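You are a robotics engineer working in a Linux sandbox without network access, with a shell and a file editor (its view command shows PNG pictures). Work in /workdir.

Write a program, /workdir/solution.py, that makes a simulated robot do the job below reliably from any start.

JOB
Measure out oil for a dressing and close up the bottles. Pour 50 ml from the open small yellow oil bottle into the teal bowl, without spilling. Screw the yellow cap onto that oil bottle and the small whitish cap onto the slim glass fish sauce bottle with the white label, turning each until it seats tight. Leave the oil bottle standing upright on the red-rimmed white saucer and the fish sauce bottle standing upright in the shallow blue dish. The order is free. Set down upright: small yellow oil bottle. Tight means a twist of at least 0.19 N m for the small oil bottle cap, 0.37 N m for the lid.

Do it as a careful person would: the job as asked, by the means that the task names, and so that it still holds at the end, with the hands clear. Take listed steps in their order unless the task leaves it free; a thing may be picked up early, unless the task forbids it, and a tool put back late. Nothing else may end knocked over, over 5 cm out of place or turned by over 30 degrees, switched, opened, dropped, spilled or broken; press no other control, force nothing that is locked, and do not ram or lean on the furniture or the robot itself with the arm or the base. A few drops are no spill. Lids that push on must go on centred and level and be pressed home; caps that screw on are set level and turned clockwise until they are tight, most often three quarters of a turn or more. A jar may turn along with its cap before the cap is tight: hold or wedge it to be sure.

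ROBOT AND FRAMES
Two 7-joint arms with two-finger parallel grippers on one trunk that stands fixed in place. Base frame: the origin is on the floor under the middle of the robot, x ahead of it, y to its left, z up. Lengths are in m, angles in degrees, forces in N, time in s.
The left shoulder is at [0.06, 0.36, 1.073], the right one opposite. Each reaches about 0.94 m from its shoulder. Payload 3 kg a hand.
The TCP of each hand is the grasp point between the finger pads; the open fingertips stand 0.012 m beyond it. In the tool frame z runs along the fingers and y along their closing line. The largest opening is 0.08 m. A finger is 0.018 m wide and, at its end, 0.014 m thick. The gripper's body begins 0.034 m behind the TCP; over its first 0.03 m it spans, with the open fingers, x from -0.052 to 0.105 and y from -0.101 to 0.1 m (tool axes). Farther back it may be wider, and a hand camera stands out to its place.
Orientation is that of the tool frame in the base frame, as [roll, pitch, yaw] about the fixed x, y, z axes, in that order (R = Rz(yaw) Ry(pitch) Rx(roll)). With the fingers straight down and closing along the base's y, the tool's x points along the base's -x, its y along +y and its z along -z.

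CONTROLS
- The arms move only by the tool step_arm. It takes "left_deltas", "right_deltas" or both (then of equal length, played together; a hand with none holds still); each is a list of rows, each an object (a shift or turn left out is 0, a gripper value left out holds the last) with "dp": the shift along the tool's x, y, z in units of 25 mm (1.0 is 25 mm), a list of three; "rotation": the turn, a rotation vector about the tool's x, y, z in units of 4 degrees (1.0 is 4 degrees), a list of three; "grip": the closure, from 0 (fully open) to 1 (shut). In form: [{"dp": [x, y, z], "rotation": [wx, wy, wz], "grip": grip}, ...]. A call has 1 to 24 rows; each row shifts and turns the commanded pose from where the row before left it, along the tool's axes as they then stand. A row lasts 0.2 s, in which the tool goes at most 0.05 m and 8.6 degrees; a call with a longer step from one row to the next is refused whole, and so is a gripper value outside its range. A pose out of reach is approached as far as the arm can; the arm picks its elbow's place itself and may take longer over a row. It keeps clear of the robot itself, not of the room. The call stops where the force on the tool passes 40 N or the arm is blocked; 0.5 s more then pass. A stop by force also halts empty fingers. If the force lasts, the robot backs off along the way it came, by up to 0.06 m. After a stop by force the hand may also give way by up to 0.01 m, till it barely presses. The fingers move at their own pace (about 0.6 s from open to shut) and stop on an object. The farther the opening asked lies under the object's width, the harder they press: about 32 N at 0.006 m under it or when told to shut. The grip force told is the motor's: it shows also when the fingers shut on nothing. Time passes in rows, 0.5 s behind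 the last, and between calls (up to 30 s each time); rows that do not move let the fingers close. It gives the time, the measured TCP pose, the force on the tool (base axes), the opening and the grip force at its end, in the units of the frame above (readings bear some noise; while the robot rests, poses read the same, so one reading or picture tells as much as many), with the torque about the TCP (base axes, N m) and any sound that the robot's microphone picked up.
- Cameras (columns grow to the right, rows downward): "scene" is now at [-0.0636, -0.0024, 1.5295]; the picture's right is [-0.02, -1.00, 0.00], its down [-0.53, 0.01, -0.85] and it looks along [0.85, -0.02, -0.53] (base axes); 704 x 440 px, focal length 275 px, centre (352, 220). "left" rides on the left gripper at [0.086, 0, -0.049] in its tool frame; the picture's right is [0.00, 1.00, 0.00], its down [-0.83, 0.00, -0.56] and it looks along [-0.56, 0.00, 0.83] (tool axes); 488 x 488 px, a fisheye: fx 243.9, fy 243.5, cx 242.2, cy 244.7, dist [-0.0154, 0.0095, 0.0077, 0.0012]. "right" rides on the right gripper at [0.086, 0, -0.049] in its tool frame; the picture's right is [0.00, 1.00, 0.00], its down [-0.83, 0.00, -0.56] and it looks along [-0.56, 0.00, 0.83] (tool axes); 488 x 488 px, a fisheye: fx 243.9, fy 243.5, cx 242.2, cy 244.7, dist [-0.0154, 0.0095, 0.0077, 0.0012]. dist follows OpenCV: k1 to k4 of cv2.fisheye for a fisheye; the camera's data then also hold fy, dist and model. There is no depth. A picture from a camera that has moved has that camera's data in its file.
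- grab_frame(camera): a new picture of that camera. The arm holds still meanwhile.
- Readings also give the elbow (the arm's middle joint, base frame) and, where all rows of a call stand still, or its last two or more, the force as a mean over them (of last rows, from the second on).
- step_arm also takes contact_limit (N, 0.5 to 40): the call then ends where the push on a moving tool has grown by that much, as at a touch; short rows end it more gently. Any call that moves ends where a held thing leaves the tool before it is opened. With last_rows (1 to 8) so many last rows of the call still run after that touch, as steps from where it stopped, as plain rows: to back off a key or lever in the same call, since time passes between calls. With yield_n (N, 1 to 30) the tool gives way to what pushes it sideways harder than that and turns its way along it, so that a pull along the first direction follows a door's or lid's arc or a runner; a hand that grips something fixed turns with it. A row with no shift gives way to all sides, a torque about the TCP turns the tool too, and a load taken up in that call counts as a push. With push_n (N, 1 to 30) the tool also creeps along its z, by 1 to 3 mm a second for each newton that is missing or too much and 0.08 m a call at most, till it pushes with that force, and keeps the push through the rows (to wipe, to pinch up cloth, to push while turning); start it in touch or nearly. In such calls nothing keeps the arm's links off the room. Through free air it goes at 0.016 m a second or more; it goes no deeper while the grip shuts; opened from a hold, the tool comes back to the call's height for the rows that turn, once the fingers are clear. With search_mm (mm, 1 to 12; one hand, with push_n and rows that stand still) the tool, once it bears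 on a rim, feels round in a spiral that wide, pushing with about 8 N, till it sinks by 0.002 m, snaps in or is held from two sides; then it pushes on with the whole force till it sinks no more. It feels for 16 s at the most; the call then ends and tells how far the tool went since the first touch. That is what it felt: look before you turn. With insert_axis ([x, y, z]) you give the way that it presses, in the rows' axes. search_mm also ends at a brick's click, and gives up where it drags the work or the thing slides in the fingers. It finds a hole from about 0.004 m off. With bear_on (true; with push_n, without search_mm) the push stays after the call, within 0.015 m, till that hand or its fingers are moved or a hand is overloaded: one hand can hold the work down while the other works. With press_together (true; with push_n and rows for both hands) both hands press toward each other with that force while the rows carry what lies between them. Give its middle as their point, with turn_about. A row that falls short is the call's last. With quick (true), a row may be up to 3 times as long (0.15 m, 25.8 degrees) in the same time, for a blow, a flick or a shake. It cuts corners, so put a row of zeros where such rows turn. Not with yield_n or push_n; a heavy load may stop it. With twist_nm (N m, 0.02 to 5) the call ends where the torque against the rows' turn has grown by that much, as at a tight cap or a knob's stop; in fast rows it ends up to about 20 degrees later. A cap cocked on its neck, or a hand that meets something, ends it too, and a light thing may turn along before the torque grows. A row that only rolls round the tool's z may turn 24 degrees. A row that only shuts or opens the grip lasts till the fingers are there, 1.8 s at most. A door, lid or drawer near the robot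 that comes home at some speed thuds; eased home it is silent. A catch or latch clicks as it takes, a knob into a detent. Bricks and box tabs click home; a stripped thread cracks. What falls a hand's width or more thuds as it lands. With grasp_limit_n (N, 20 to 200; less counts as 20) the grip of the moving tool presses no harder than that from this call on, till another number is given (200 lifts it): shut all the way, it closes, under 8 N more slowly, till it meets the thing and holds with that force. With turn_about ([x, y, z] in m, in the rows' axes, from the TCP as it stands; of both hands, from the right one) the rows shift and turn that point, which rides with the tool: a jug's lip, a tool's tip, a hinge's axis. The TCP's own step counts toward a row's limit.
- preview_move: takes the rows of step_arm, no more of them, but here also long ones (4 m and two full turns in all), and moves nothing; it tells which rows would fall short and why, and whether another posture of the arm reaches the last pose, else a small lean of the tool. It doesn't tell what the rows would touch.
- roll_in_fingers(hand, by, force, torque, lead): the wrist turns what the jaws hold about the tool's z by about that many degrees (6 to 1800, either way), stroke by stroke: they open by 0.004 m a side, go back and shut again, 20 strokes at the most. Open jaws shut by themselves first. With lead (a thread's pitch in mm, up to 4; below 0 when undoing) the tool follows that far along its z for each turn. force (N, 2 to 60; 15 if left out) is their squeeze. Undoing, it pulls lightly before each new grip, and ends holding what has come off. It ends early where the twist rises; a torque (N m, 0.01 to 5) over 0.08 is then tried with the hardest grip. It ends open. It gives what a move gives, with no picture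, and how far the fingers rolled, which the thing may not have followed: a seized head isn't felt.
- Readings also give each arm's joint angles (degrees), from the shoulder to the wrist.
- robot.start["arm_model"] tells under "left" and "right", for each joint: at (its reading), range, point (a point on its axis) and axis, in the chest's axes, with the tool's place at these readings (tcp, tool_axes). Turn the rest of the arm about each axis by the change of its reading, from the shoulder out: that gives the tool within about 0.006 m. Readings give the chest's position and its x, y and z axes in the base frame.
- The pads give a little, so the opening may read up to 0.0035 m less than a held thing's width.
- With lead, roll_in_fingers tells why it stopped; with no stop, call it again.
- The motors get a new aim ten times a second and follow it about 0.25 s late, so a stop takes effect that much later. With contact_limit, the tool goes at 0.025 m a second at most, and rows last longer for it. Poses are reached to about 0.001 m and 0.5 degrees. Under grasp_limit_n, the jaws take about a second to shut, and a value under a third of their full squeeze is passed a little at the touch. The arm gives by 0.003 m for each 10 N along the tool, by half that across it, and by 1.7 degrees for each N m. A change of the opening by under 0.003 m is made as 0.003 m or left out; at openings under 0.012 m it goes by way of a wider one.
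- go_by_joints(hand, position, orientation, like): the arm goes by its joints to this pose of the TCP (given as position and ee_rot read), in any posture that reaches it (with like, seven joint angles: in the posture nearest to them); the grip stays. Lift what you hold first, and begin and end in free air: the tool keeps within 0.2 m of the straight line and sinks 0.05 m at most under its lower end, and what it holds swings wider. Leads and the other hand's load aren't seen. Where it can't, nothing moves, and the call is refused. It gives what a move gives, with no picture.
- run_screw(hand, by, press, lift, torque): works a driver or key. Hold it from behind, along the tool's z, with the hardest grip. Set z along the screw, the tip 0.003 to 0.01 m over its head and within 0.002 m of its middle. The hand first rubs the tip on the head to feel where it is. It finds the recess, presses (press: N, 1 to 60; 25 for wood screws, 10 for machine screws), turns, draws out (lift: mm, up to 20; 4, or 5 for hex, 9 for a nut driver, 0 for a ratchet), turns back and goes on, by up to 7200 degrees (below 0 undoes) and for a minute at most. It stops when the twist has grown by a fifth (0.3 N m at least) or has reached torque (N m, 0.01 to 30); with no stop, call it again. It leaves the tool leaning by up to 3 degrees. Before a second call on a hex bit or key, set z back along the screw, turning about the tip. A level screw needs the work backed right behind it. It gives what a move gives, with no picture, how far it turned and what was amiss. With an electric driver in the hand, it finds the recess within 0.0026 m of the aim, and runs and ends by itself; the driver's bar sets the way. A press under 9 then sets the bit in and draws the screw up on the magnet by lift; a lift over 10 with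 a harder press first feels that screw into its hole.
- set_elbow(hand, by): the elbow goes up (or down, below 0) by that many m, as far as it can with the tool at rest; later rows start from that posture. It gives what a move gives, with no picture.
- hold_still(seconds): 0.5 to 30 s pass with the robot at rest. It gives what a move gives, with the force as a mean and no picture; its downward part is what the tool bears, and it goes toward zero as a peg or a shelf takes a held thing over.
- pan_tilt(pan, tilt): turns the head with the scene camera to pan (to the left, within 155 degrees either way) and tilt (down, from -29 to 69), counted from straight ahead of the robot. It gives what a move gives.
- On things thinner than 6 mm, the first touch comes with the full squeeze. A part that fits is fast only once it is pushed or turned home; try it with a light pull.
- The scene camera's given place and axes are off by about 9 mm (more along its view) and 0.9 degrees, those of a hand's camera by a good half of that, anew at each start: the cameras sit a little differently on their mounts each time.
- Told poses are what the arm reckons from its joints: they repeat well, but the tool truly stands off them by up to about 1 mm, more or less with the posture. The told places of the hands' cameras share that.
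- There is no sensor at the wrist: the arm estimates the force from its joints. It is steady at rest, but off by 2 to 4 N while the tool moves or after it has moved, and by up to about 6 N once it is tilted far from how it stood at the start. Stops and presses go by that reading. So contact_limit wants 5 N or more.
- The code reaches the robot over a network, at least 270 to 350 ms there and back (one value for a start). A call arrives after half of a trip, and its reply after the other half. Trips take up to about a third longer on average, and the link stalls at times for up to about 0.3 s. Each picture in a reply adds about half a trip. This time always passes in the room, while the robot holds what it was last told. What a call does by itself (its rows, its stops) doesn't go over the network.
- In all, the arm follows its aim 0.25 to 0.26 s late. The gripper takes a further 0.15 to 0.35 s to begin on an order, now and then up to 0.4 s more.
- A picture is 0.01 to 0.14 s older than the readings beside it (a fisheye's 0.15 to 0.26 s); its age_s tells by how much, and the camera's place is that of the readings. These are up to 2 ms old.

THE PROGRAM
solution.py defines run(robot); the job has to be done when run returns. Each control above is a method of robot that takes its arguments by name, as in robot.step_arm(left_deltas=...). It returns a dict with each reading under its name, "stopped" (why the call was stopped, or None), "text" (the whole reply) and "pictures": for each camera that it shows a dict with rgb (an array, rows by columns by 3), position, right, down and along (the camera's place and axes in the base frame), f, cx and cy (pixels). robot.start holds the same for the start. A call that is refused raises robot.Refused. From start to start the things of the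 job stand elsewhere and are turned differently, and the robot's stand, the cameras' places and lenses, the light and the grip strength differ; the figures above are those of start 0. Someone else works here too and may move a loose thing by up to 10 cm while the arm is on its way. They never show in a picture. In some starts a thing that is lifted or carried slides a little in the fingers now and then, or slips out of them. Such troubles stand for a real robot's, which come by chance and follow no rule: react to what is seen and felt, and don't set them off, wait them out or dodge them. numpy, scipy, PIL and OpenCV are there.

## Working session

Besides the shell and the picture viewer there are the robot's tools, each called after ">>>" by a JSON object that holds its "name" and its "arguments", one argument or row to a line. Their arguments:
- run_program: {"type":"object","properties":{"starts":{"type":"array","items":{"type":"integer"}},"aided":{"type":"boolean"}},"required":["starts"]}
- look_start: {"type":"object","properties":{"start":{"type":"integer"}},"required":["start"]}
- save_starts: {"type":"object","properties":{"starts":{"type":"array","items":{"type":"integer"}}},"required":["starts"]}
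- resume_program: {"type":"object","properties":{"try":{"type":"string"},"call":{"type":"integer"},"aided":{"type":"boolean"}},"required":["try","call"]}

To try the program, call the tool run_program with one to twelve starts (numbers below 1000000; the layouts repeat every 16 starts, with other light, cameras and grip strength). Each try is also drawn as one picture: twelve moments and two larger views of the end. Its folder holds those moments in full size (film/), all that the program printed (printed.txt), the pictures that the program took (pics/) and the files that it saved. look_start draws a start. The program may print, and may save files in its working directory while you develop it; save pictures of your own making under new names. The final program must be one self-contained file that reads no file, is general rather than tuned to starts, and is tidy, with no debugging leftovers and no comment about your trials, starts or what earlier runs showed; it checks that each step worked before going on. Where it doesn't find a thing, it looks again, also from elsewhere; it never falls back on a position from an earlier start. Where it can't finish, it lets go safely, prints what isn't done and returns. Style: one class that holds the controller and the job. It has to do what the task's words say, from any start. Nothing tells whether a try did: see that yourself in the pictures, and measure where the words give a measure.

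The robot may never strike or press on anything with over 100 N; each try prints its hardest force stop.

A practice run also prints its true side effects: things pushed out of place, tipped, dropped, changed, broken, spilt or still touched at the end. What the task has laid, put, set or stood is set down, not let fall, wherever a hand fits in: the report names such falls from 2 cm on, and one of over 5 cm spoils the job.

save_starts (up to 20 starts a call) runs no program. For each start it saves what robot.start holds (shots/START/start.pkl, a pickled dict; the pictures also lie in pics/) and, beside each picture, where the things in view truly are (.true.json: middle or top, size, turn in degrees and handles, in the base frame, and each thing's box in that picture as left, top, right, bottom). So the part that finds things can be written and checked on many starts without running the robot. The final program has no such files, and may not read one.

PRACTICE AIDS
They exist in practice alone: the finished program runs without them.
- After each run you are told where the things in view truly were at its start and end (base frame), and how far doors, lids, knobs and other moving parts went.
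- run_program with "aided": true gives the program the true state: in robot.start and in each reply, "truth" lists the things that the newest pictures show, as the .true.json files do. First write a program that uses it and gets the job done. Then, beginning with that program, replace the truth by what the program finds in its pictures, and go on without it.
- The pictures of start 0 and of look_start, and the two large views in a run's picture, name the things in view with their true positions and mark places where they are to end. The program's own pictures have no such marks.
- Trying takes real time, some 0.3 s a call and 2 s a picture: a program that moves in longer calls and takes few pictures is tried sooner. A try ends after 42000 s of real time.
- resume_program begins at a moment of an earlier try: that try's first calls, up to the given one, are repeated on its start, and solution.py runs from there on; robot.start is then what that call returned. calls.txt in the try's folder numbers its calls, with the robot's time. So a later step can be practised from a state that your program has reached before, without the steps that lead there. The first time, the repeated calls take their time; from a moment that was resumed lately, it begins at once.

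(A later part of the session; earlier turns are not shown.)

>>> {"name": "run_program", "arguments": {
  "starts": [500,501,502,503,504,505,506,507,508,509,510,511]
}}

```text
start 500: the program ran to its end; ended at 706 s after 463 calls; force stops 0; side effects: none; picture: runs/043_start500/film.png
truly, at the start (base frame, m): fish sauce bottle middle [0.625, -0.229, 1.004], turned -83.0 degrees; shallow dish middle [0.814, -0.201, 0.935], turned 130.0 degrees; small oil bottle middle [0.787, 0.186, 1.043], turned -78.0 degrees; cheese bowl middle [0.807, 0.047, 0.948], turned -86.0 degrees; saucer middle [0.624, 0.559, 0.927], turned 38.0 degrees; small oil bottle cap middle [0.662, 0.231, 0.927], turned -86.0 degrees; lid middle [0.648, -0.101, 0.929], turned -86.0 degrees
truly, at the end (base frame, m): fish sauce bottle middle [0.816, -0.201, 1.008], turned -106.0 degrees; shallow dish middle [0.814, -0.201, 0.935], turned 130.0 degrees; small oil bottle middle [0.625, 0.561, 1.047], turned -87.0 degrees; cheese bowl middle [0.807, 0.047, 0.948], turned -86.0 degrees; saucer middle [0.624, 0.559, 0.927], turned 38.0 degrees; small oil bottle cap middle [0.625, 0.561, 1.166], turned -143.0 degrees
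truly, parts that move: igniter button slides from 0 (shut) to 4 (open) mm: -0 at the start, -0 to -0 on the way, -0 at the end; back left burner knob turns from 0 (shut) to 180 (open) degrees: 0 at the start, 0 to 0 on the way, 0 at the end; front left burner knob turns from 0 (shut) to 180 (open) degrees: 0 at the start, 0 to 0 on the way, 0 at the end; blender pulse button slides from 0 (shut) to 4 (open) mm: -0 at the start, -0 to -0 on the way, -0 at the end; blender high button slides from 0 (shut) to 4 (open) mm: -0 at the start, -0 to -0 on the way, -0 at the end; blender medium button slides from 0 (shut) to 4 (open) mm: -0 at the start, -0 to -0 on the way, -0 at the end; blender low button slides from 0 (shut) to 4 (open) mm: -0 at the start, -0 to -0 on the way, -0 at the end; blender off button slides from 0 (shut) to 4 (open) mm: -0 at the start, -0 to -0 on the way, -0 at the end
About 51 ml of oil are in the bowl.

start 501: the program ran to its end; ended at 432 s after 289 calls; force stops 1, the hardest at 40 N; side effects: small oil tipped; spilled 389 ml or g; small oil was dropped, not set down; something was spilt; picture: runs/043_start501/film.png
truly, at the start (base frame, m): fish sauce bottle middle [0.621, -0.296, 1.004], turned 97.0 degrees; shallow dish middle [0.797, -0.278, 0.935], turned -83.0 degrees; small oil bottle middle [0.666, 0.057, 1.043], turned -161.0 degrees; cheese bowl middle [0.836, 0.071, 0.948], turned 0.0 degrees; saucer middle [0.832, 0.481, 0.927], turned -64.0 degrees
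truly, at the end (base frame, m): fish sauce bottle middle [0.621, -0.296, 1.004], turned 97.0 degrees; shallow dish middle [0.797, -0.278, 0.935], turned -83.0 degrees; small oil bottle middle [0.191, 0.861, 0.034], turned 126.0 degrees; cheese bowl middle [0.836, 0.071, 0.948], turned 0.0 degrees; saucer middle [0.832, 0.481, 0.927], turned -64.0 degrees
Trouble: the oil's level can't be read.
Trouble: the oil bottle slipped out of the left hand.
Trouble: the oil bottle slid in the fingers.
Trouble: the oil bottle can't be made out where it should be.
Trouble: not found: oil, oil cap.
Trouble: not found: oil, oil cap.
Trouble: not found: oil, oil cap.
About 46 ml of oil are in the bowl.
Not done: pouring the oil
Not done: screwing the cap tight on the oil bottle
Not done: standing the oil bottle on the saucer
Not done: screwing the cap tight on the fish sauce bottle
Not done: standing the fish sauce bottle on the dish

start 502: the program ran to its end; ended at 633 s after 442 calls; force stops 0; side effects: none; picture: runs/043_start502/film.png
truly, at the start (base frame, m): fish sauce bottle middle [0.632, 0.049, 1.004], turned -89.0 degrees; shallow dish middle [0.783, -0.232, 0.935], turned 146.0 degrees; small oil bottle middle [0.817, 0.132, 1.043], turned -73.0 degrees; cheese bowl middle [0.825, -0.045, 0.948], turned 86.0 degrees; saucer middle [0.797, 0.45, 0.927], turned 89.0 degrees; lid middle [0.639, -0.143, 0.929], turned -91.0 degrees; small oil bottle cap middle [0.687, 0.186, 0.927], turned -91.0 degrees
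truly, at the end (base frame, m): fish sauce bottle middle [0.788, -0.229, 1.008], turned -105.0 degrees; shallow dish middle [0.783, -0.232, 0.935], turned 146.0 degrees; small oil bottle middle [0.798, 0.451, 1.047], turned -70.0 degrees; cheese bowl middle [0.825, -0.045, 0.948], turned 86.0 degrees; saucer middle [0.797, 0.45, 0.927], turned 89.0 degrees; small oil bottle cap middle [0.798, 0.451, 1.166], turned -153.0 degrees
truly, parts that move: igniter button slides from 0 (shut) to 4 (open) mm: -0 at the start, -0 to -0 on the way, -0 at the end; back left burner knob turns from 0 (shut) to 180 (open) degrees: 0 at the start, 0 to 0 on the way, 0 at the end; front left burner knob turns from 0 (shut) to 180 (open) degrees: 0 at the start, 0 to 0 on the way, 0 at the end; blender pulse button slides from 0 (shut) to 4 (open) mm: -0 at the start, -0 to -0 on the way, -0 at the end; blender high button slides from 0 (shut) to 4 (open) mm: -0 at the start, -0 to -0 on the way, -0 at the end; blender medium button slides from 0 (shut) to 4 (open) mm: -0 at the start, -0 to -0 on the way, -0 at the end; blender low button slides from 0 (shut) to 4 (open) mm: -0 at the start, -0 to -0 on the way, -0 at the end; blender off button slides from 0 (shut) to 4 (open) mm: -0 at the start, -0 to -0 on the way, -0 at the end
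About 48 ml of oil are in the bowl.

start 503: the program ran to its end; ended at 678 s after 442 calls; force stops 0; side effects: none; picture: runs/043_start503/film.png
truly, at the start (base frame, m): fish sauce bottle middle [0.657, -0.108, 1.004], turned -85.0 degrees; shallow dish middle [0.797, -0.151, 0.935], turned 32.0 degrees; small oil bottle middle [0.603, 0.102, 1.043], turned -62.0 degrees; cheese bowl middle [0.749, 0.055, 0.948], turned -80.0 degrees; saucer middle [0.74, 0.592, 0.927], turned -158.0 degrees; lid middle [0.618, -0.061, 0.929], turned -88.0 degrees
truly, at the end (base frame, m): fish sauce bottle middle [0.801, -0.146, 1.008], turned -118.0 degrees; shallow dish middle [0.797, -0.151, 0.935], turned 32.0 degrees; small oil bottle middle [0.739, 0.593, 1.047], turned -56.0 degrees; cheese bowl middle [0.749, 0.055, 0.948], turned -80.0 degrees; saucer middle [0.74, 0.592, 0.927], turned -158.0 degrees; small oil bottle cap middle [0.739, 0.593, 1.166], turned -147.0 degrees
truly, parts that move: blender pulse button slides from 0 (shut) to 4 (open) mm: -0 at the start, -0 to -0 on the way, -0 at the end; blender high button slides from 0 (shut) to 4 (open) mm: -0 at the start, -0 to -0 on the way, -0 at the end; blender medium button slides from 0 (shut) to 4 (open) mm: -0 at the start, -0 to -0 on the way, -0 at the end; blender low button slides from 0 (shut) to 4 (open) mm: -0 at the start, -0 to -0 on the way, -0 at the end; blender off button slides from 0 (shut) to 4 (open) mm: -0 at the start, -0 to -0 on the way, -0 at the end; blender rotor turns from 0 (shut) to 360 (open) degrees: -0 at the start, -0 to -0 on the way, -0 at the end; igniter button slides from 0 (shut) to 4 (open) mm: -0 at the start, -0 to -0 on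 the way, -0 at the end; back left burner knob turns from 0 (shut) to 180 (open) degrees: 0 at the start, 0 to 0 on the way, 0 at the end
About 51 ml of oil are in the bowl.

start 504: the program ran to its end; ended at 683 s after 456 calls; force stops 0; side effects: none; picture: runs/043_start504/film.png
truly, at the start (base frame, m): fish sauce bottle middle [0.686, -0.105, 1.004], turned 26.0 degrees; shallow dish middle [0.783, -0.289, 0.935], turned 154.0 degrees; small oil bottle middle [0.626, 0.108, 1.043], turned -147.0 degrees; cheese bowl middle [0.788, 0.114, 0.948], turned -71.0 degrees; saucer middle [0.844, 0.508, 0.927], turned 178.0 degrees
truly, at the end (base frame, m): fish sauce bottle middle [0.79, -0.289, 1.008], turned -30.0 degrees; shallow dish middle [0.783, -0.289, 0.935], turned 154.0 degrees; small oil bottle middle [0.846, 0.51, 1.047], turned -138.0 degrees; cheese bowl middle [0.788, 0.114, 0.948], turned -71.0 degrees; saucer middle [0.844, 0.508, 0.927], turned 178.0 degrees; small oil bottle cap middle [0.846, 0.51, 1.166], turned 133.0 degrees; lid middle [0.79, -0.289, 1.087], turned 99.0 degrees
truly, parts that move: blender pulse button slides from 0 (shut) to 4 (open) mm: -0 at the start, -0 to -0 on the way, -0 at the end; blender high button slides from 0 (shut) to 4 (open) mm: -0 at the start, -0 to -0 on the way, -0 at the end; blender medium button slides from 0 (shut) to 4 (open) mm: -0 at the start, -0 to -0 on the way, -0 at the end; blender low button slides from 0 (shut) to 4 (open) mm: -0 at the start, -0 to -0 on the way, -0 at the end; blender off button slides from 0 (shut) to 4 (open) mm: -0 at the start, -0 to -0 on the way, -0 at the end; blender rotor turns from 0 (shut) to 360 (open) degrees: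 -0 at the start, -0 to -0 on the way, -0 at the end; back left burner knob turns from 0 (shut) to 180 (open) degrees: 0 at the start, 0 to 0 on the way, 0 at the end; front left burner knob turns from 0 (shut) to 180 (open) degrees: 0 at the start, 0 to 0 on the way, 0 at the end
About 49 ml of oil are in the bowl.

start 505: the program ran to its end; ended at 651 s after 434 calls; force stops 0; side effects: none; picture: runs/043_start505/film.png
truly, at the start (base frame, m): fish sauce bottle middle [0.623, -0.084, 1.004], turned 26.0 degrees; shallow dish middle [0.77, -0.355, 0.935], turned -49.0 degrees; small oil bottle middle [0.794, 0.109, 1.043], turned -140.0 degrees; cheese bowl middle [0.772, -0.082, 0.948], turned -85.0 degrees; saucer middle [0.722, 0.475, 0.927], turned 86.0 degrees
truly, at the end (base frame, m): fish sauce bottle middle [0.773, -0.353, 1.008], turned -1.0 degrees; shallow dish middle [0.77, -0.355, 0.935], turned -49.0 degrees; small oil bottle middle [0.722, 0.475, 1.047], turned -149.0 degrees; cheese bowl middle [0.772, -0.082, 0.948], turned -85.0 degrees; saucer middle [0.722, 0.475, 0.927], turned 86.0 degrees; small oil bottle cap middle [0.722, 0.475, 1.166], turned 170.0 degrees; lid middle [0.773, -0.353, 1.087], turned -170.0 degrees
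truly, parts that move: igniter button slides from 0 (shut) to 4 (open) mm: -0 at the start, -0 to -0 on the way, -0 at the end; back left burner knob turns from 0 (shut) to 180 (open) degrees: 0 at the start, 0 to 0 on the way, 0 at the end; front left burner knob turns from 0 (shut) to 180 (open) degrees: 0 at the start, 0 to 0 on the way, 0 at the end; blender pulse button slides from 0 (shut) to 4 (open) mm: -0 at the start, -0 to -0 on the way, -0 at the end; blender high button slides from 0 (shut) to 4 (open) mm: -0 at the start, -0 to -0 on the way, -0 at the end; blender medium button slides from 0 (shut) to 4 (open) mm: -0 at the start, -0 to -0 on the way, -0 at the end; blender low button slides from 0 (shut) to 4 (open) mm: -0 at the start, -0 to -0 on the way, -0 at the end; blender off button slides from 0 (shut) to 4 (open) mm: -0 at the start, -0 to -0 on the way, -0 at the end
About 48 ml of oil are in the bowl.

start 506: the program ran to its end; ended at 1169 s after 670 calls; force stops 0; side effects: small oil/cap tipped; picture: runs/043_start506/film.png
truly, at the start (base frame, m): fish sauce bottle middle [0.568, 0.352, 1.004], turned -53.0 degrees; shallow dish middle [0.759, 0.218, 0.935], turned -89.0 degrees; small oil bottle middle [0.581, 0.652, 1.043], turned -55.0 degrees; cheese bowl middle [0.721, 0.509, 0.948], turned 35.0 degrees; saucer middle [0.497, 0.948, 0.927], turned -34.0 degrees
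truly, at the end (base frame, m): fish sauce bottle middle [0.325, 0.683, 1.004], turned -33.0 degrees; shallow dish middle [0.759, 0.218, 0.935], turned -89.0 degrees; small oil bottle middle [0.584, 0.394, 1.043], turned -54.0 degrees; cheese bowl middle [0.721, 0.509, 0.948], turned 35.0 degrees; saucer middle [0.497, 0.948, 0.927], turned -34.0 degrees
truly, parts that move: igniter button slides from 0 (shut) to 4 (open) mm: -0 at the start, -0 to -0 on the way, -0 at the end; back left burner knob turns from 0 (shut) to 180 (open) degrees: 0 at the start, 0 to 0 on the way, 0 at the end
Trouble: the oil bottle is no longer where it was.
Trouble: the oil cap slipped out of the left hand.
Trouble: the oil cap didn't go over the bottle's mouth.
Trouble: the oil cap didn't go over the bottle's mouth.
Trouble: the oil cap didn't go over the bottle's mouth.
Trouble: the oil cap didn't go over the bottle's mouth.
Trouble: the oil cap slipped out of the left hand.
Trouble: the oil cap didn't go over the bottle's mouth.
Trouble: no way to go on.
Trouble: no way to go on.
Trouble: no way to go on.
About 50 ml of oil are in the bowl.
Not done: screwing the cap tight on the oil bottle
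Not done: standing the oil bottle on the saucer
Not done: screwing the cap tight on the fish sauce bottle
Not done: standing the fish sauce bottle on the dish

start 507: the program ran to its end; ended at 1074 s after 641 calls; force stops 0; side effects: none; picture: runs/043_start507/film.png
truly, at the start (base frame, m): fish sauce bottle middle [0.509, 0.324, 1.004], turned -96.0 degrees; shallow dish middle [0.798, 0.268, 0.935], turned -128.0 degrees; small oil bottle middle [0.49, 0.625, 1.043], turned -9.0 degrees; cheese bowl middle [0.655, 0.391, 0.948], turned 121.0 degrees; saucer middle [0.49, 0.842, 0.927], turned -64.0 degrees; tall tub lid middle [0.695, 0.708, 1.196], turned -50.0 degrees; small oil bottle cap middle [0.385, 0.564, 0.927], turned -50.0 degrees
truly, at the end (base frame, m): fish sauce bottle middle [0.8, 0.27, 1.008], turned -125.0 degrees; shallow dish middle [0.798, 0.268, 0.935], turned -128.0 degrees; small oil bottle middle [0.49, 0.842, 1.047], turned 110.0 degrees; cheese bowl middle [0.655, 0.391, 0.948], turned 121.0 degrees; saucer middle [0.49, 0.842, 0.927], turned -64.0 degrees; small oil bottle cap middle [0.49, 0.842, 1.166], turned -152.0 degrees; small blue glass middle [0.629, 0.802, 1.514], turned -50.0 degrees; wine glass middle [0.476, 0.921, 1.575], turned -50.0 degrees; wine glass middle [0.55, 0.88, 1.575], turned -50.0 degrees; tall tub lid middle [0.695, 0.708, 1.196], turned -50.0 degrees; mug middle [0.687, 0.692, 1.541], turned 120.0 degrees
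truly, parts that move: igniter button slides from 0 (shut) to 4 (open) mm: -0 at the start, -0 to -0 on the way, -0 at the end; back left burner knob turns from 0 (shut) to 180 (open) degrees: 0 at the start, 0 to 0 on the way, 0 at the end; front left burner knob turns from 0 (shut) to 180 (open) degrees: 0 at the start, 0 to 0 on the way, 0 at the end; blender rotor turns from 0 (shut) to 360 (open) degrees: -0 at the start, -0 to -0 on the way, -0 at the end; blender high button slides from 0 (shut) to 4 (open) mm: -0 at the start, -0 to -0 on the way, -0 at the end; blender pulse button slides from 0 (shut) to 4 (open) mm: -0 at the start, -0 to -0 on the way, -0 at the end
About 49 ml of oil are in the bowl.

start 508: the program ran to its end; ended at 693 s after 461 calls; force stops 0; side effects: none; picture: runs/043_start508/film.png
truly, at the start (base frame, m): fish sauce bottle middle [0.692, 0.032, 1.004], turned 142.0 degrees; shallow dish middle [0.76, -0.235, 0.935], turned 16.0 degrees; small oil bottle middle [0.665, 0.138, 1.043], turned 145.0 degrees; cheese bowl middle [0.797, 0.062, 0.948], turned -86.0 degrees; saucer middle [0.861, 0.402, 0.927], turned -8.0 degrees
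truly, at the end (base frame, m): fish sauce bottle middle [0.759, -0.233, 1.008], turned 133.0 degrees; shallow dish middle [0.76, -0.235, 0.935], turned 16.0 degrees; small oil bottle middle [0.86, 0.404, 1.047], turned 169.0 degrees; cheese bowl middle [0.797, 0.062, 0.948], turned -86.0 degrees; saucer middle [0.861, 0.402, 0.927], turned -8.0 degrees; lid middle [0.759, -0.233, 1.087], turned 167.0 degrees; small oil bottle cap middle [0.86, 0.404, 1.166], turned -106.0 degrees
truly, parts that move: blender pulse button slides from 0 (shut) to 4 (open) mm: -0 at the start, -0 to -0 on the way, -0 at the end; blender high button slides from 0 (shut) to 4 (open) mm: -0 at the start, -0 to -0 on the way, -0 at the end; blender medium button slides from 0 (shut) to 4 (open) mm: -0 at the start, -0 to -0 on the way, -0 at the end; blender low button slides from 0 (shut) to 4 (open) mm: -0 at the start, -0 to -0 on the way, -0 at the end; blender rotor turns from 0 (shut) to 360 (open) degrees: -0 at the start, -0 to -0 on the way, -0 at the end; blender off button slides from 0 (shut) to 4 (open) mm: -0 at the start, -0 to -0 on the way, -0 at the end; igniter button slides from 0 (shut) to 4 (open) mm: -0 at the start, -0 to -0 on the way, -0 at the end; back left burner knob turns from 0 (shut) to 180 (open) degrees: 0 at the start, 0 to 0 on the way, 0 at the end
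About 51 ml of oil are in the bowl.

start 509: the program ran to its end; ended at 790 s after 480 calls; force stops 0; side effects: none; picture: runs/043_start509/film.png
truly, at the start (base frame, m): fish sauce bottle middle [0.586, -0.214, 1.004], turned 2.0 degrees; shallow dish middle [0.763, -0.315, 0.935], turned 21.0 degrees; small oil bottle middle [0.785, 0.052, 1.043], turned 4.0 degrees; cheese bowl middle [0.69, -0.083, 0.948], turned 154.0 degrees; saucer middle [0.671, 0.412, 0.927], turned 165.0 degrees; lid middle [0.636, -0.196, 0.929], turned -93.0 degrees
truly, at the end (base frame, m): fish sauce bottle middle [0.762, -0.314, 1.008], turned -15.0 degrees; shallow dish middle [0.763, -0.315, 0.935], turned 21.0 degrees; small oil bottle middle [0.673, 0.414, 1.047], turned 9.0 degrees; cheese bowl middle [0.69, -0.083, 0.948], turned 154.0 degrees; saucer middle [0.671, 0.412, 0.927], turned 165.0 degrees; small oil bottle cap middle [0.673, 0.414, 1.166], turned -157.0 degrees; lid middle [0.762, -0.314, 1.087], turned -96.0 degrees
truly, parts that move: blender pulse button slides from 0 (shut) to 4 (open) mm: -0 at the start, -0 to -0 on the way, -0 at the end; blender high button slides from 0 (shut) to 4 (open) mm: -0 at the start, -0 to -0 on the way, -0 at the end; blender medium button slides from 0 (shut) to 4 (open) mm: -0 at the start, -0 to -0 on the way, -0 at the end; blender low button slides from 0 (shut) to 4 (open) mm: -0 at the start, -0 to -0 on the way, -0 at the end; blender off button slides from 0 (shut) to 4 (open) mm: -0 at the start, -0 to -0 on the way, -0 at the end; blender rotor turns from 0 (shut) to 360 (open) degrees: -0 at the start, -0 to -0 on the way, -0 at the end; igniter button slides from 0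 (shut) to 4 (open) mm: -0 at the start, -0 to -0 on the way, -0 at the end; back left burner knob turns from 0 (shut) to 180 (open) degrees: 0 at the start, 0 to 0 on the way, 0 at the end
About 48 ml of oil are in the bowl.

start 510: the program ran to its end; ended at 699 s after 471 calls; force stops 0; side effects: none; picture: runs/043_start510/film.png
truly, at the start (base frame, m): fish sauce bottle middle [0.588, -0.081, 1.004], turned -93.0 degrees; shallow dish middle [0.79, -0.104, 0.935], turned 71.0 degrees; small oil bottle middle [0.568, 0.171, 1.043], turned -42.0 degrees; cheese bowl middle [0.771, 0.144, 0.948], turned -83.0 degrees; saucer middle [0.803, 0.613, 0.927], turned 43.0 degrees; small oil bottle cap middle [0.618, 0.322, 0.927], turned -83.0 degrees; lid middle [0.618, -0.011, 0.929], turned -83.0 degrees; tall tub lid middle [0.956, 0.272, 1.196], turned -83.0 degrees
truly, at the end (base frame, m): fish sauce bottle middle [0.793, -0.104, 1.008], turned -112.0 degrees; shallow dish middle [0.79, -0.104, 0.935], turned 71.0 degrees; small oil bottle middle [0.805, 0.615, 1.047], turned 13.0 degrees; cheese bowl middle [0.771, 0.144, 0.948], turned -83.0 degrees; saucer middle [0.803, 0.613, 0.927], turned 43.0 degrees; small oil bottle cap middle [0.805, 0.615, 1.166], turned -126.0 degrees
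truly, parts that move: blender pulse button slides from 0 (shut) to 4 (open) mm: -0 at the start, -0 to -0 on the way, -0 at the end; blender high button slides from 0 (shut) to 4 (open) mm: -0 at the start, -0 to -0 on the way, -0 at the end; blender medium button slides from 0 (shut) to 4 (open) mm: -0 at the start, -0 to -0 on the way, -0 at the end; blender low button slides from 0 (shut) to 4 (open) mm: -0 at the start, -0 to -0 on the way, -0 at the end; blender rotor turns from 0 (shut) to 360 (open) degrees: -0 at the start, -0 to -0 on the way, -0 at the end; blender off button slides from 0 (shut) to 4 (open) mm: -0 at the start, -0 to -0 on the way, -0 at the end; igniter button slides from 0 (shut) to 4 (open) mm: -0 at the start, -0 to -0 on the way, -0 at the end; back left burner knob turns from 0 (shut) to 180 (open) degrees: 0 at the start, 0 to 0 on the way, 0 at the end
Trouble: the fish sauce bottle is no longer where it was.
About 48 ml of oil are in the bowl.

start 511: the program ran to its end; ended at 686 s after 460 calls; force stops 0; side effects: none; picture: runs/043_start511/film.png
truly, at the start (base frame, m): fish sauce bottle middle [0.659, 0.118, 1.004], turned -73.0 degrees; shallow dish middle [0.828, -0.122, 0.935], turned -170.0 degrees; small oil bottle middle [0.793, 0.232, 1.043], turned -61.0 degrees; cheese bowl middle [0.858, 0.06, 0.948], turned 17.0 degrees; saucer middle [0.705, 0.454, 0.927], turned 27.0 degrees
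truly, at the end (base frame, m): fish sauce bottle middle [0.828, -0.12, 1.008], turned -72.0 degrees; shallow dish middle [0.828, -0.122, 0.935], turned -170.0 degrees; small oil bottle middle [0.706, 0.455, 1.047], turned -59.0 degrees; cheese bowl middle [0.858, 0.06, 0.948], turned 17.0 degrees; saucer middle [0.705, 0.454, 0.927], turned 27.0 degrees; small oil bottle cap middle [0.706, 0.455, 1.166], turned -161.0 degrees
truly, parts that move: igniter button slides from 0 (shut) to 4 (open) mm: -0 at the start, -0 to -0 on the way, -0 at the end; back left burner knob turns from 0 (shut) to 180 (open) degrees: 0 at the start, 0 to 0 on the way, 0 at the end; blender pulse button slides from 0 (shut) to 4 (open) mm: -0 at the start, -0 to -0 on the way, -0 at the end
About 48 ml of oil are in the bowl.
```

```bash
cd /workdir/runs/043_start501; ls; cat printed.txt; ls pics | wc -l; sed -n 1,300p calls.txt | cut -c1-220 | tail -n 200
```

```text
calls.txt
film
film.png
pics
printed.txt
solution.py
Trouble: the oil's level can't be read.
Trouble: the oil bottle slipped out of the left hand.
Trouble: the oil bottle slid in the fingers.
Trouble: the oil bottle can't be made out where it should be.
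Trouble: not found: oil, oil cap.
Trouble: not found: oil, oil cap.
Trouble: not found: oil, oil cap.
About 46 ml of oil are in the bowl.
Not done: pouring the oil
Not done: screwing the cap tight on the oil bottle
Not done: standing the oil bottle on the saucer
Not done: screwing the cap tight on the fish sauce bottle
Not done: standing the fish sauce bottle on the dish
308
90 124.5 s grab_frame
91 125.0 s grab_frame
92 125.7 s grab_frame
93 127.8 s step_arm
94 128.1 s grab_frame
95 128.7 s grab_frame
96 129.3 s grab_frame
97 133.6 s step_arm
98 133.9 s grab_frame
99 134.5 s grab_frame
100 135.2 s grab_frame
101 138.5 s step_arm
102 143.5 s step_arm
103 144.6 s step_arm
104 149.6 s step_arm
105 150.8 s step_arm
106 152.4 s step_arm
107 154.0 s step_arm
108 155.0 s step_arm
109 155.3 s grab_frame
110 156.6 s step_arm
111 156.9 s grab_frame
112 158.8 s step_arm
113 161.9 s step_arm
114 162.3 s grab_frame
115 163.9 s step_arm
116 165.1 s step_arm
117 166.8 s step_arm
118 170.2 s step_arm
119 174.0 s go_by_joints
120 174.3 s grab_frame
121 174.9 s grab_frame
122 175.5 s grab_frame
123 178.2 s go_by_joints
124 178.6 s grab_frame
125 181.2 s go_by_joints
126 181.5 s grab_frame
127 185.3 s go_by_joints
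128 188.3 s go_by_joints
129 188.6 s grab_frame
130 190.6 s go_by_joints
131 190.9 s grab_frame
132 194.6 s go_by_joints
133 200.1 s go_by_joints
134 200.5 s grab_frame
135 201.0 s grab_frame
136 201.6 s grab_frame
137 203.2 s step_arm
138 203.6 s grab_frame
139 204.1 s grab_frame
140 204.6 s grab_frame
141 206.5 s step_arm
142 206.8 s grab_frame
143 207.4 s grab_frame
144 207.9 s grab_frame
145 209.8 s step_arm
146 210.1 s grab_frame
147 210.7 s grab_frame
148 211.2 s grab_frame
149 212.0 s grab_frame
150 213.9 s step_arm
151 214.3 s grab_frame
152 215.6 s step_arm
153 215.9 s grab_frame
154 217.8 s step_arm
155 220.0 s step_arm
156 220.3 s grab_frame
157 221.8 s step_arm
158 222.1 s grab_frame
159 222.7 s grab_frame
160 223.4 s grab_frame
161 225.5 s step_arm
162 225.8 s grab_frame
163 226.3 s grab_frame
164 227.0 s grab_frame
165 231.3 s step_arm
166 231.6 s grab_frame
167 232.2 s grab_frame
168 232.8 s grab_frame
169 236.1 s step_arm
170 241.1 s step_arm
171 242.1 s step_arm
172 247.3 s step_arm
173 248.6 s step_arm
174 250.2 s step_arm
175 251.8 s step_arm
176 252.8 s step_arm
177 253.1 s grab_frame
178 254.4 s step_arm
179 254.7 s grab_frame
180 256.6 s step_arm
181 258.8 s step_arm
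182 259.1 s grab_frame
183 261.5 s step_arm
184 261.9 s grab_frame
185 262.4 s grab_frame
186 263.1 s grab_frame
187 264.4 s step_arm
188 265.4 s step_arm
189 266.4 s step_arm
190 268.0 s step_arm
191 269.9 s step_arm
192 271.5 s step_arm
193 273.1 s step_arm
194 276.3 s step_arm
195 280.3 s go_by_joints
196 280.7 s grab_frame
197 281.2 s grab_frame
198 281.8 s grab_frame
199 287.2 s go_by_joints
200 287.5 s grab_frame
201 288.1 s grab_frame
202 288.6 s grab_frame
203 290.3 s step_arm
204 290.6 s grab_frame
205 291.2 s grab_frame
206 291.7 s grab_frame
207 293.6 s step_arm
208 293.9 s grab_frame
209 294.5 s grab_frame
210 295.1 s grab_frame
211 297.0 s step_arm
212 297.3 s grab_frame
213 297.9 s grab_frame
214 298.4 s grab_frame
215 299.2 s grab_frame
216 301.1 s step_arm
217 301.4 s grab_frame
218 302.7 s step_arm
219 303.0 s grab_frame
220 304.9 s step_arm
221 307.1 s step_arm
222 307.4 s grab_frame
223 309.6 s step_arm
224 310.0 s grab_frame
225 310.6 s grab_frame
226 311.3 s grab_frame
227 316.1 s step_arm
228 316.4 s grab_frame
229 317.0 s grab_frame
230 317.6 s grab_frame
231 321.9 s step_arm
232 322.2 s grab_frame
233 322.8 s grab_frame
234 323.5 s grab_frame
235 326.8 s step_arm
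236 332.4 s step_arm
237 335.2 s step_arm
238 336.2 s step_arm
239 341.9 s step_arm
240 347.6 s step_arm
241 352.8 s step_arm
242 354.4 s step_arm
243 356.1 s step_arm
244 357.1 s step_arm
245 358.1 s step_arm
246 359.1 s step_arm
247 359.5 s grab_frame
248 363.1 s step_arm
249 364.2 s step_arm
250 368.1 s go_by_joints
251 368.5 s grab_frame
252 369.0 s grab_frame
253 369.6 s grab_frame
254 373.1 s go_by_joints
255 373.4 s grab_frame
256 376.1 s go_by_joints
257 376.4 s grab_frame
258 380.2 s go_by_joints
259 383.2 s go_by_joints
260 383.5 s grab_frame
261 385.5 s go_by_joints
262 385.8 s grab_frame
263 389.5 s go_by_joints
264 390.5 s grab_frame
265 391.0 s grab_frame
266 391.6 s grab_frame
267 394.3 s go_by_joints
268 394.7 s grab_frame
269 396.6 s go_by_joints
270 396.9 s grab_frame
271 399.9 s go_by_joints
272 402.9 s go_by_joints
273 403.2 s grab_frame
274 405.1 s go_by_joints
275 405.4 s grab_frame
276 409.1 s go_by_joints
277 410.1 s grab_frame
278 410.7 s grab_frame
279 411.2 s grab_frame
280 414.7 s go_by_joints
281 415.0 s grab_frame
282 416.9 s go_by_joints
283 417.2 s grab_frame
284 421.1 s go_by_joints
285 424.0 s go_by_joints
286 424.3 s grab_frame
287 427.0 s go_by_joints
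288 427.3 s grab_frame
289 431.7 s go_by_joints
```

View /workdir/runs/043_start501/film.png

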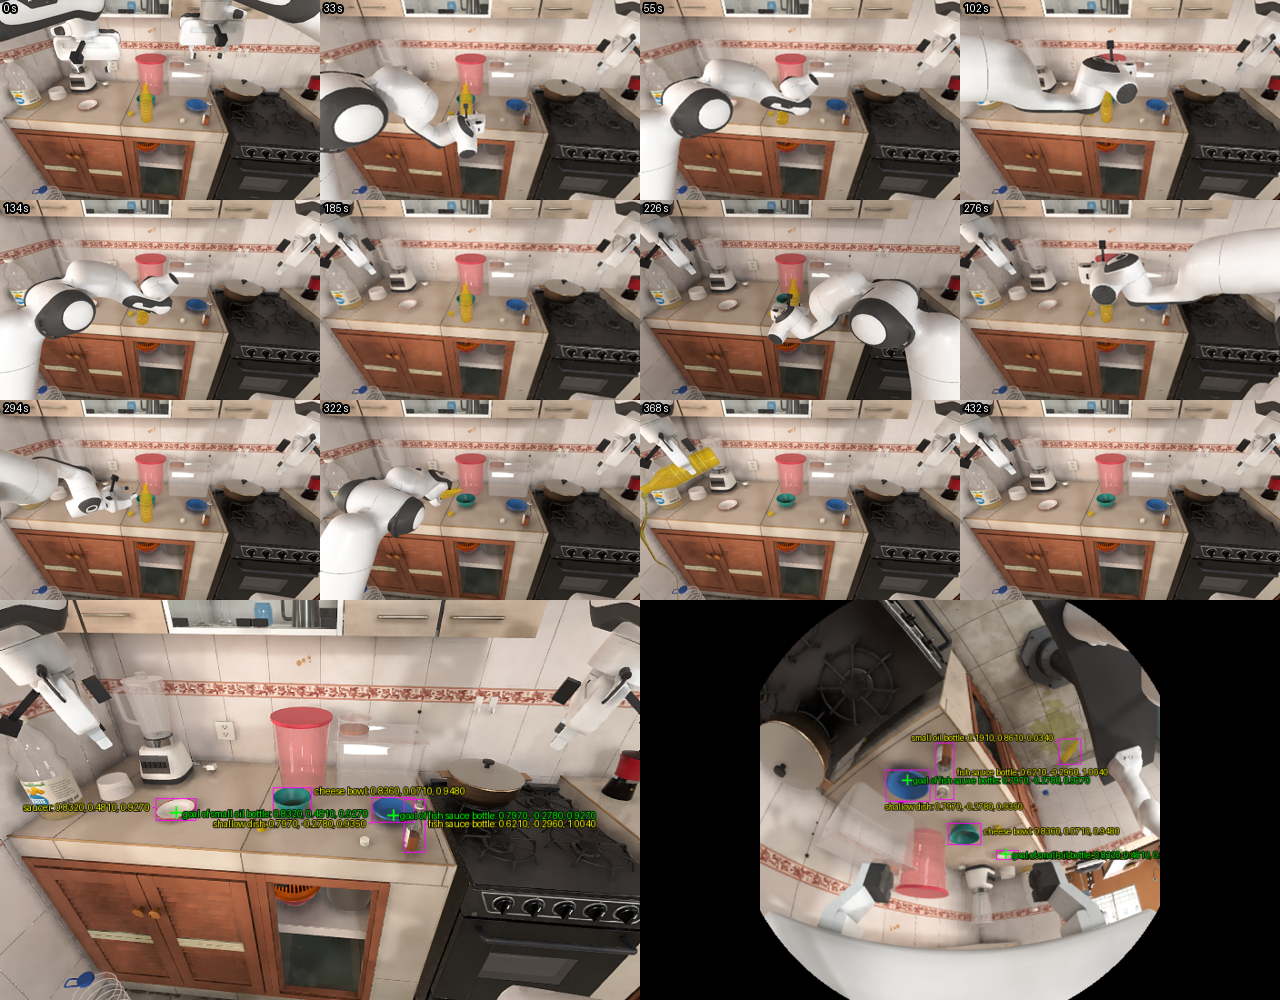

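```bash
cd /workdir/src; wc -l *; cat g_ctl.py
```

```text
  184 a_geom.py
   52 b_fit.py
  239 c_find.py
   86 d_oil.py
  117 e_arm.py
  312 f_job.py
  155 g_ctl.py
  168 h_look.py
  320 i_steps.py
 1633 total
    # ------------------------------------------------------------ controller

    def call(self, control, **arguments):
        try:
            reply = getattr(self.robot, control)(**arguments)
        except self.robot.Refused as refusal:
            raise RuntimeError(f"{control} was refused: {refusal}") from None
        self.state.update(reply)
        return reply

    def step(self, hand, rows, **options):
        """Plays rows on a hand. Returns why it was stopped, or None."""
        return self.call("step_arm", **{hand + "_deltas": rows}, **options)["stopped"]

    def pose(self, hand):
        tool = Rotation.from_euler("xyz", self.state[hand + "_ee_rot"], degrees=True).as_matrix()
        return np.array(self.state[hand + "_position"]), tool

    def angles(self, hand):
        return np.array(self.state[hand + "_joint angles"])

    def opening(self, hand):
        return self.state[hand + "_gripper_width"]

    def is_empty(self, hand):
        return self.opening(hand) < 0.015 or self.state[hand + "_finger_force"] < 9

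    def follow(self, hand, poses, **options):
        """Leads a hand through poses, one to a row. Returns why it was stopped, or None."""
        for first in range(0, len(poses), 24):
            path = [self.pose(hand)] + poses[first:first + 24]
            rows = [dict(dp=(a[1].T @ (b[0] - a[0]) / 0.025).tolist(), rotation=(turn_between(a[1], b[1]) / 4).tolist())
                    for a, b in zip(path, path[1:])]
            stopped = self.step(hand, rows, **options)
            if stopped:
                return stopped
        return None

    def legs(self, hand, poses, step, angle):
        """The way from where a hand is through the poses, in steps of at most that length and angle."""
        path = []
        for a, b in zip([self.pose(hand)] + poses, poses):
            size = max(np.linalg.norm(b[0] - a[0]) / step, np.linalg.norm(turn_between(a[1], b[1])) / angle)
            path += between(a, b, max(1, int(np.ceil(size))))
        return path

    def off_by(self, hand, pose):
        """How far a hand is from a pose; a degree counts as 2 mm."""
        position, tool = self.pose(hand)
        return max(np.linalg.norm(position - pose[0]), 0.002 * np.linalg.norm(turn_between(tool, pose[1])))

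    def move(self, hand, poses, step=0.035, angle=7.5):
        """Moves a hand through free air along the poses, and checks that it got there with what it holds."""
        stopped = self.follow(hand, self.legs(hand, poses, step, angle))
        if not stopped and self.off_by(hand, poses[-1]) > 0.002:
            stopped = self.follow(hand, self.legs(hand, poses[-1:], step, angle))
        self.check_hold(hand)
        if stopped or self.off_by(hand, poses[-1]) > 0.006:
            self.bumps += bool(stopped)
            raise RuntimeError(f"the {hand} hand didn't get where it should: {stopped or 'out of reach'}")

    def move_back(self, hand, way, step):
        """Takes a hand back to the start of a way, from wherever along it the hand is."""
        fine = spaced(way, 4)
        passed = (int(np.argmin([self.off_by(hand, pose) for pose in fine])) + 3) // 4
        self.move(hand, way[:max(passed, 1)][::-1], step)

    def lower(self, hand, z, force):
        """Lowers a hand slowly to a height, or till it bears on something with that force. Returns its height."""
        for _ in range(8):
            position, tool = self.pose(hand)
            self.follow(hand, self.legs(hand, [(at_height(position, z), tool)], 0.002, 1), contact_limit=force)
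            reached = self.pose(hand)[0][2]
            if reached < z + 0.009 or reached > position[2] - 0.002:
                break
        return reached

    def roll(self, hand, angle, step, **options):
        """Rolls a hand clockwise about its fingers. Returns how far it went, and why it was stopped or None."""
        count, before = max(1, int(np.ceil(abs(angle) / step))), self.angles(hand)[6]
        rows = [dict(rotation=[0.0, 0.0, float(angle / count / 4)])] * count
        stopped = self.step(hand, rows, **options)
        return np.copysign(self.angles(hand)[6] - before, angle), stopped

    def swing(self, hand, angles):
        """Takes an arm by its joints to another posture or, if that is refused, by leading its hand the same way."""
        self.ways_out[hand], self.entry = [], (hand, angles)
        tcps, tools, _, _ = forward(self.arms[hand], np.linspace(self.angles(hand), angles, 13)[1:])
        with warnings.catch_warnings():
            warnings.simplefilter("ignore")      # level fingers lie on the Euler angles' pole
            orientation = Rotation.from_matrix(tools[-1]).as_euler("xyz", degrees=True)
        try:
            stopped = self.call("go_by_joints", hand=hand, position=tcps[-1].tolist(), orientation=orientation.tolist(),
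                                like=angles.tolist())["stopped"]
        except RuntimeError:
            self.move(hand, list(zip(tcps, tools)))
            return
        if stopped:
            raise RuntimeError(f"the {hand} arm was stopped: {stopped}")

    def open(self, hand, width=0.08):
        """Opens a hand; off the light glass bottle in stages, so that no pad drags it along."""
        name, self.holding[hand] = self.holding[hand], None
        stages = self.opening(hand) + np.array([0.004, 0.009, 0.016, 0.028] if name == "sauce" else [])
        self.step(hand, [dict(grip=1 - float(w) / 0.08) for w in (*stages[stages < width], width)])
        if name == "oil":
            self.ease_off(hand)

    def ease_off(self, hand):
        """Feels, by sinking a little, whether the soft oil bottle clings to the open fingers, and draws them slowly off it."""
        def bears():
            return self.state[hand + "_force"][2] > 11

        for drawn in range(40):
            if not bears():
                self.step(hand, [dict(dp=[-0.08, 0.0, 0.0])] * (2 if drawn else 4))
                if not bears():
                    return
            self.step(hand, [dict(dp=[0.0, 0.0, -0.06])] + [{}] * 20)

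    def grip(self, hand, name, height=0.0):
        """Shuts a hand on a thing at a height, and checks that it is about as wide there as it should be."""
        width = 2 * np.interp(height, *SHAPES[name])
        self.step(hand, [dict(grip=1 - SHUT_TO.get(name, 0) / 0.08), {}, {}], grasp_limit_n=GRIP_FORCE[name])
        if self.is_empty(hand) or not 0.72 * width < self.opening(hand) < width + 0.005:
            raise RuntimeError(f"the {hand} hand missed the {TITLE[name]}")
        self.holding[hand] = name

    def check_hold(self, hand):
        """Checks that a hand still has what it took; if not, the thing has to be looked for below."""
        name = self.holding[hand]
        if name and self.is_empty(hand):
            position, tool = self.pose(hand)
            below = at_height(position, COUNTER)
            self.open(hand)
            self.places[name] = below
            self.missing.add(name)
            self.ways_out[hand] = (self.side_way(hand, below, heading_of(tool[:, 2]), position[2] - COUNTER) if name in CAP
                                   else self.top_way(hand, position, tool))
            raise RuntimeError(f"the {TITLE[name]} slipped out of the {hand} hand")

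    def withdraw(self):
        """Lets go and takes the hands to rest, one that works from above first."""
        for hand in sorted(self.ways_out, key=lambda hand: self.pose(hand)[1][2, 2]):
            position, tool = self.pose(hand)
            width = 0.08 if tool[2, 2] > -0.7 else 2 * RADIUS[self.holding[hand] or "oil cap"] + 0.01
            if self.holding[hand] or self.opening(hand) < width - 0.01:
                self.open(hand, width)
            way = [pose for pose in self.ways_out[hand] if pose[0][2] > position[2] - 0.02]
            if way:
                self.move(hand, [(at_height(place, max(place[2], position[2])), axes) for place, axes in way])
            self.swing(hand, self.rests[hand])
            if self.opening(hand) < 0.075:
                self.open(hand)
            del self.ways_out[hand]
```

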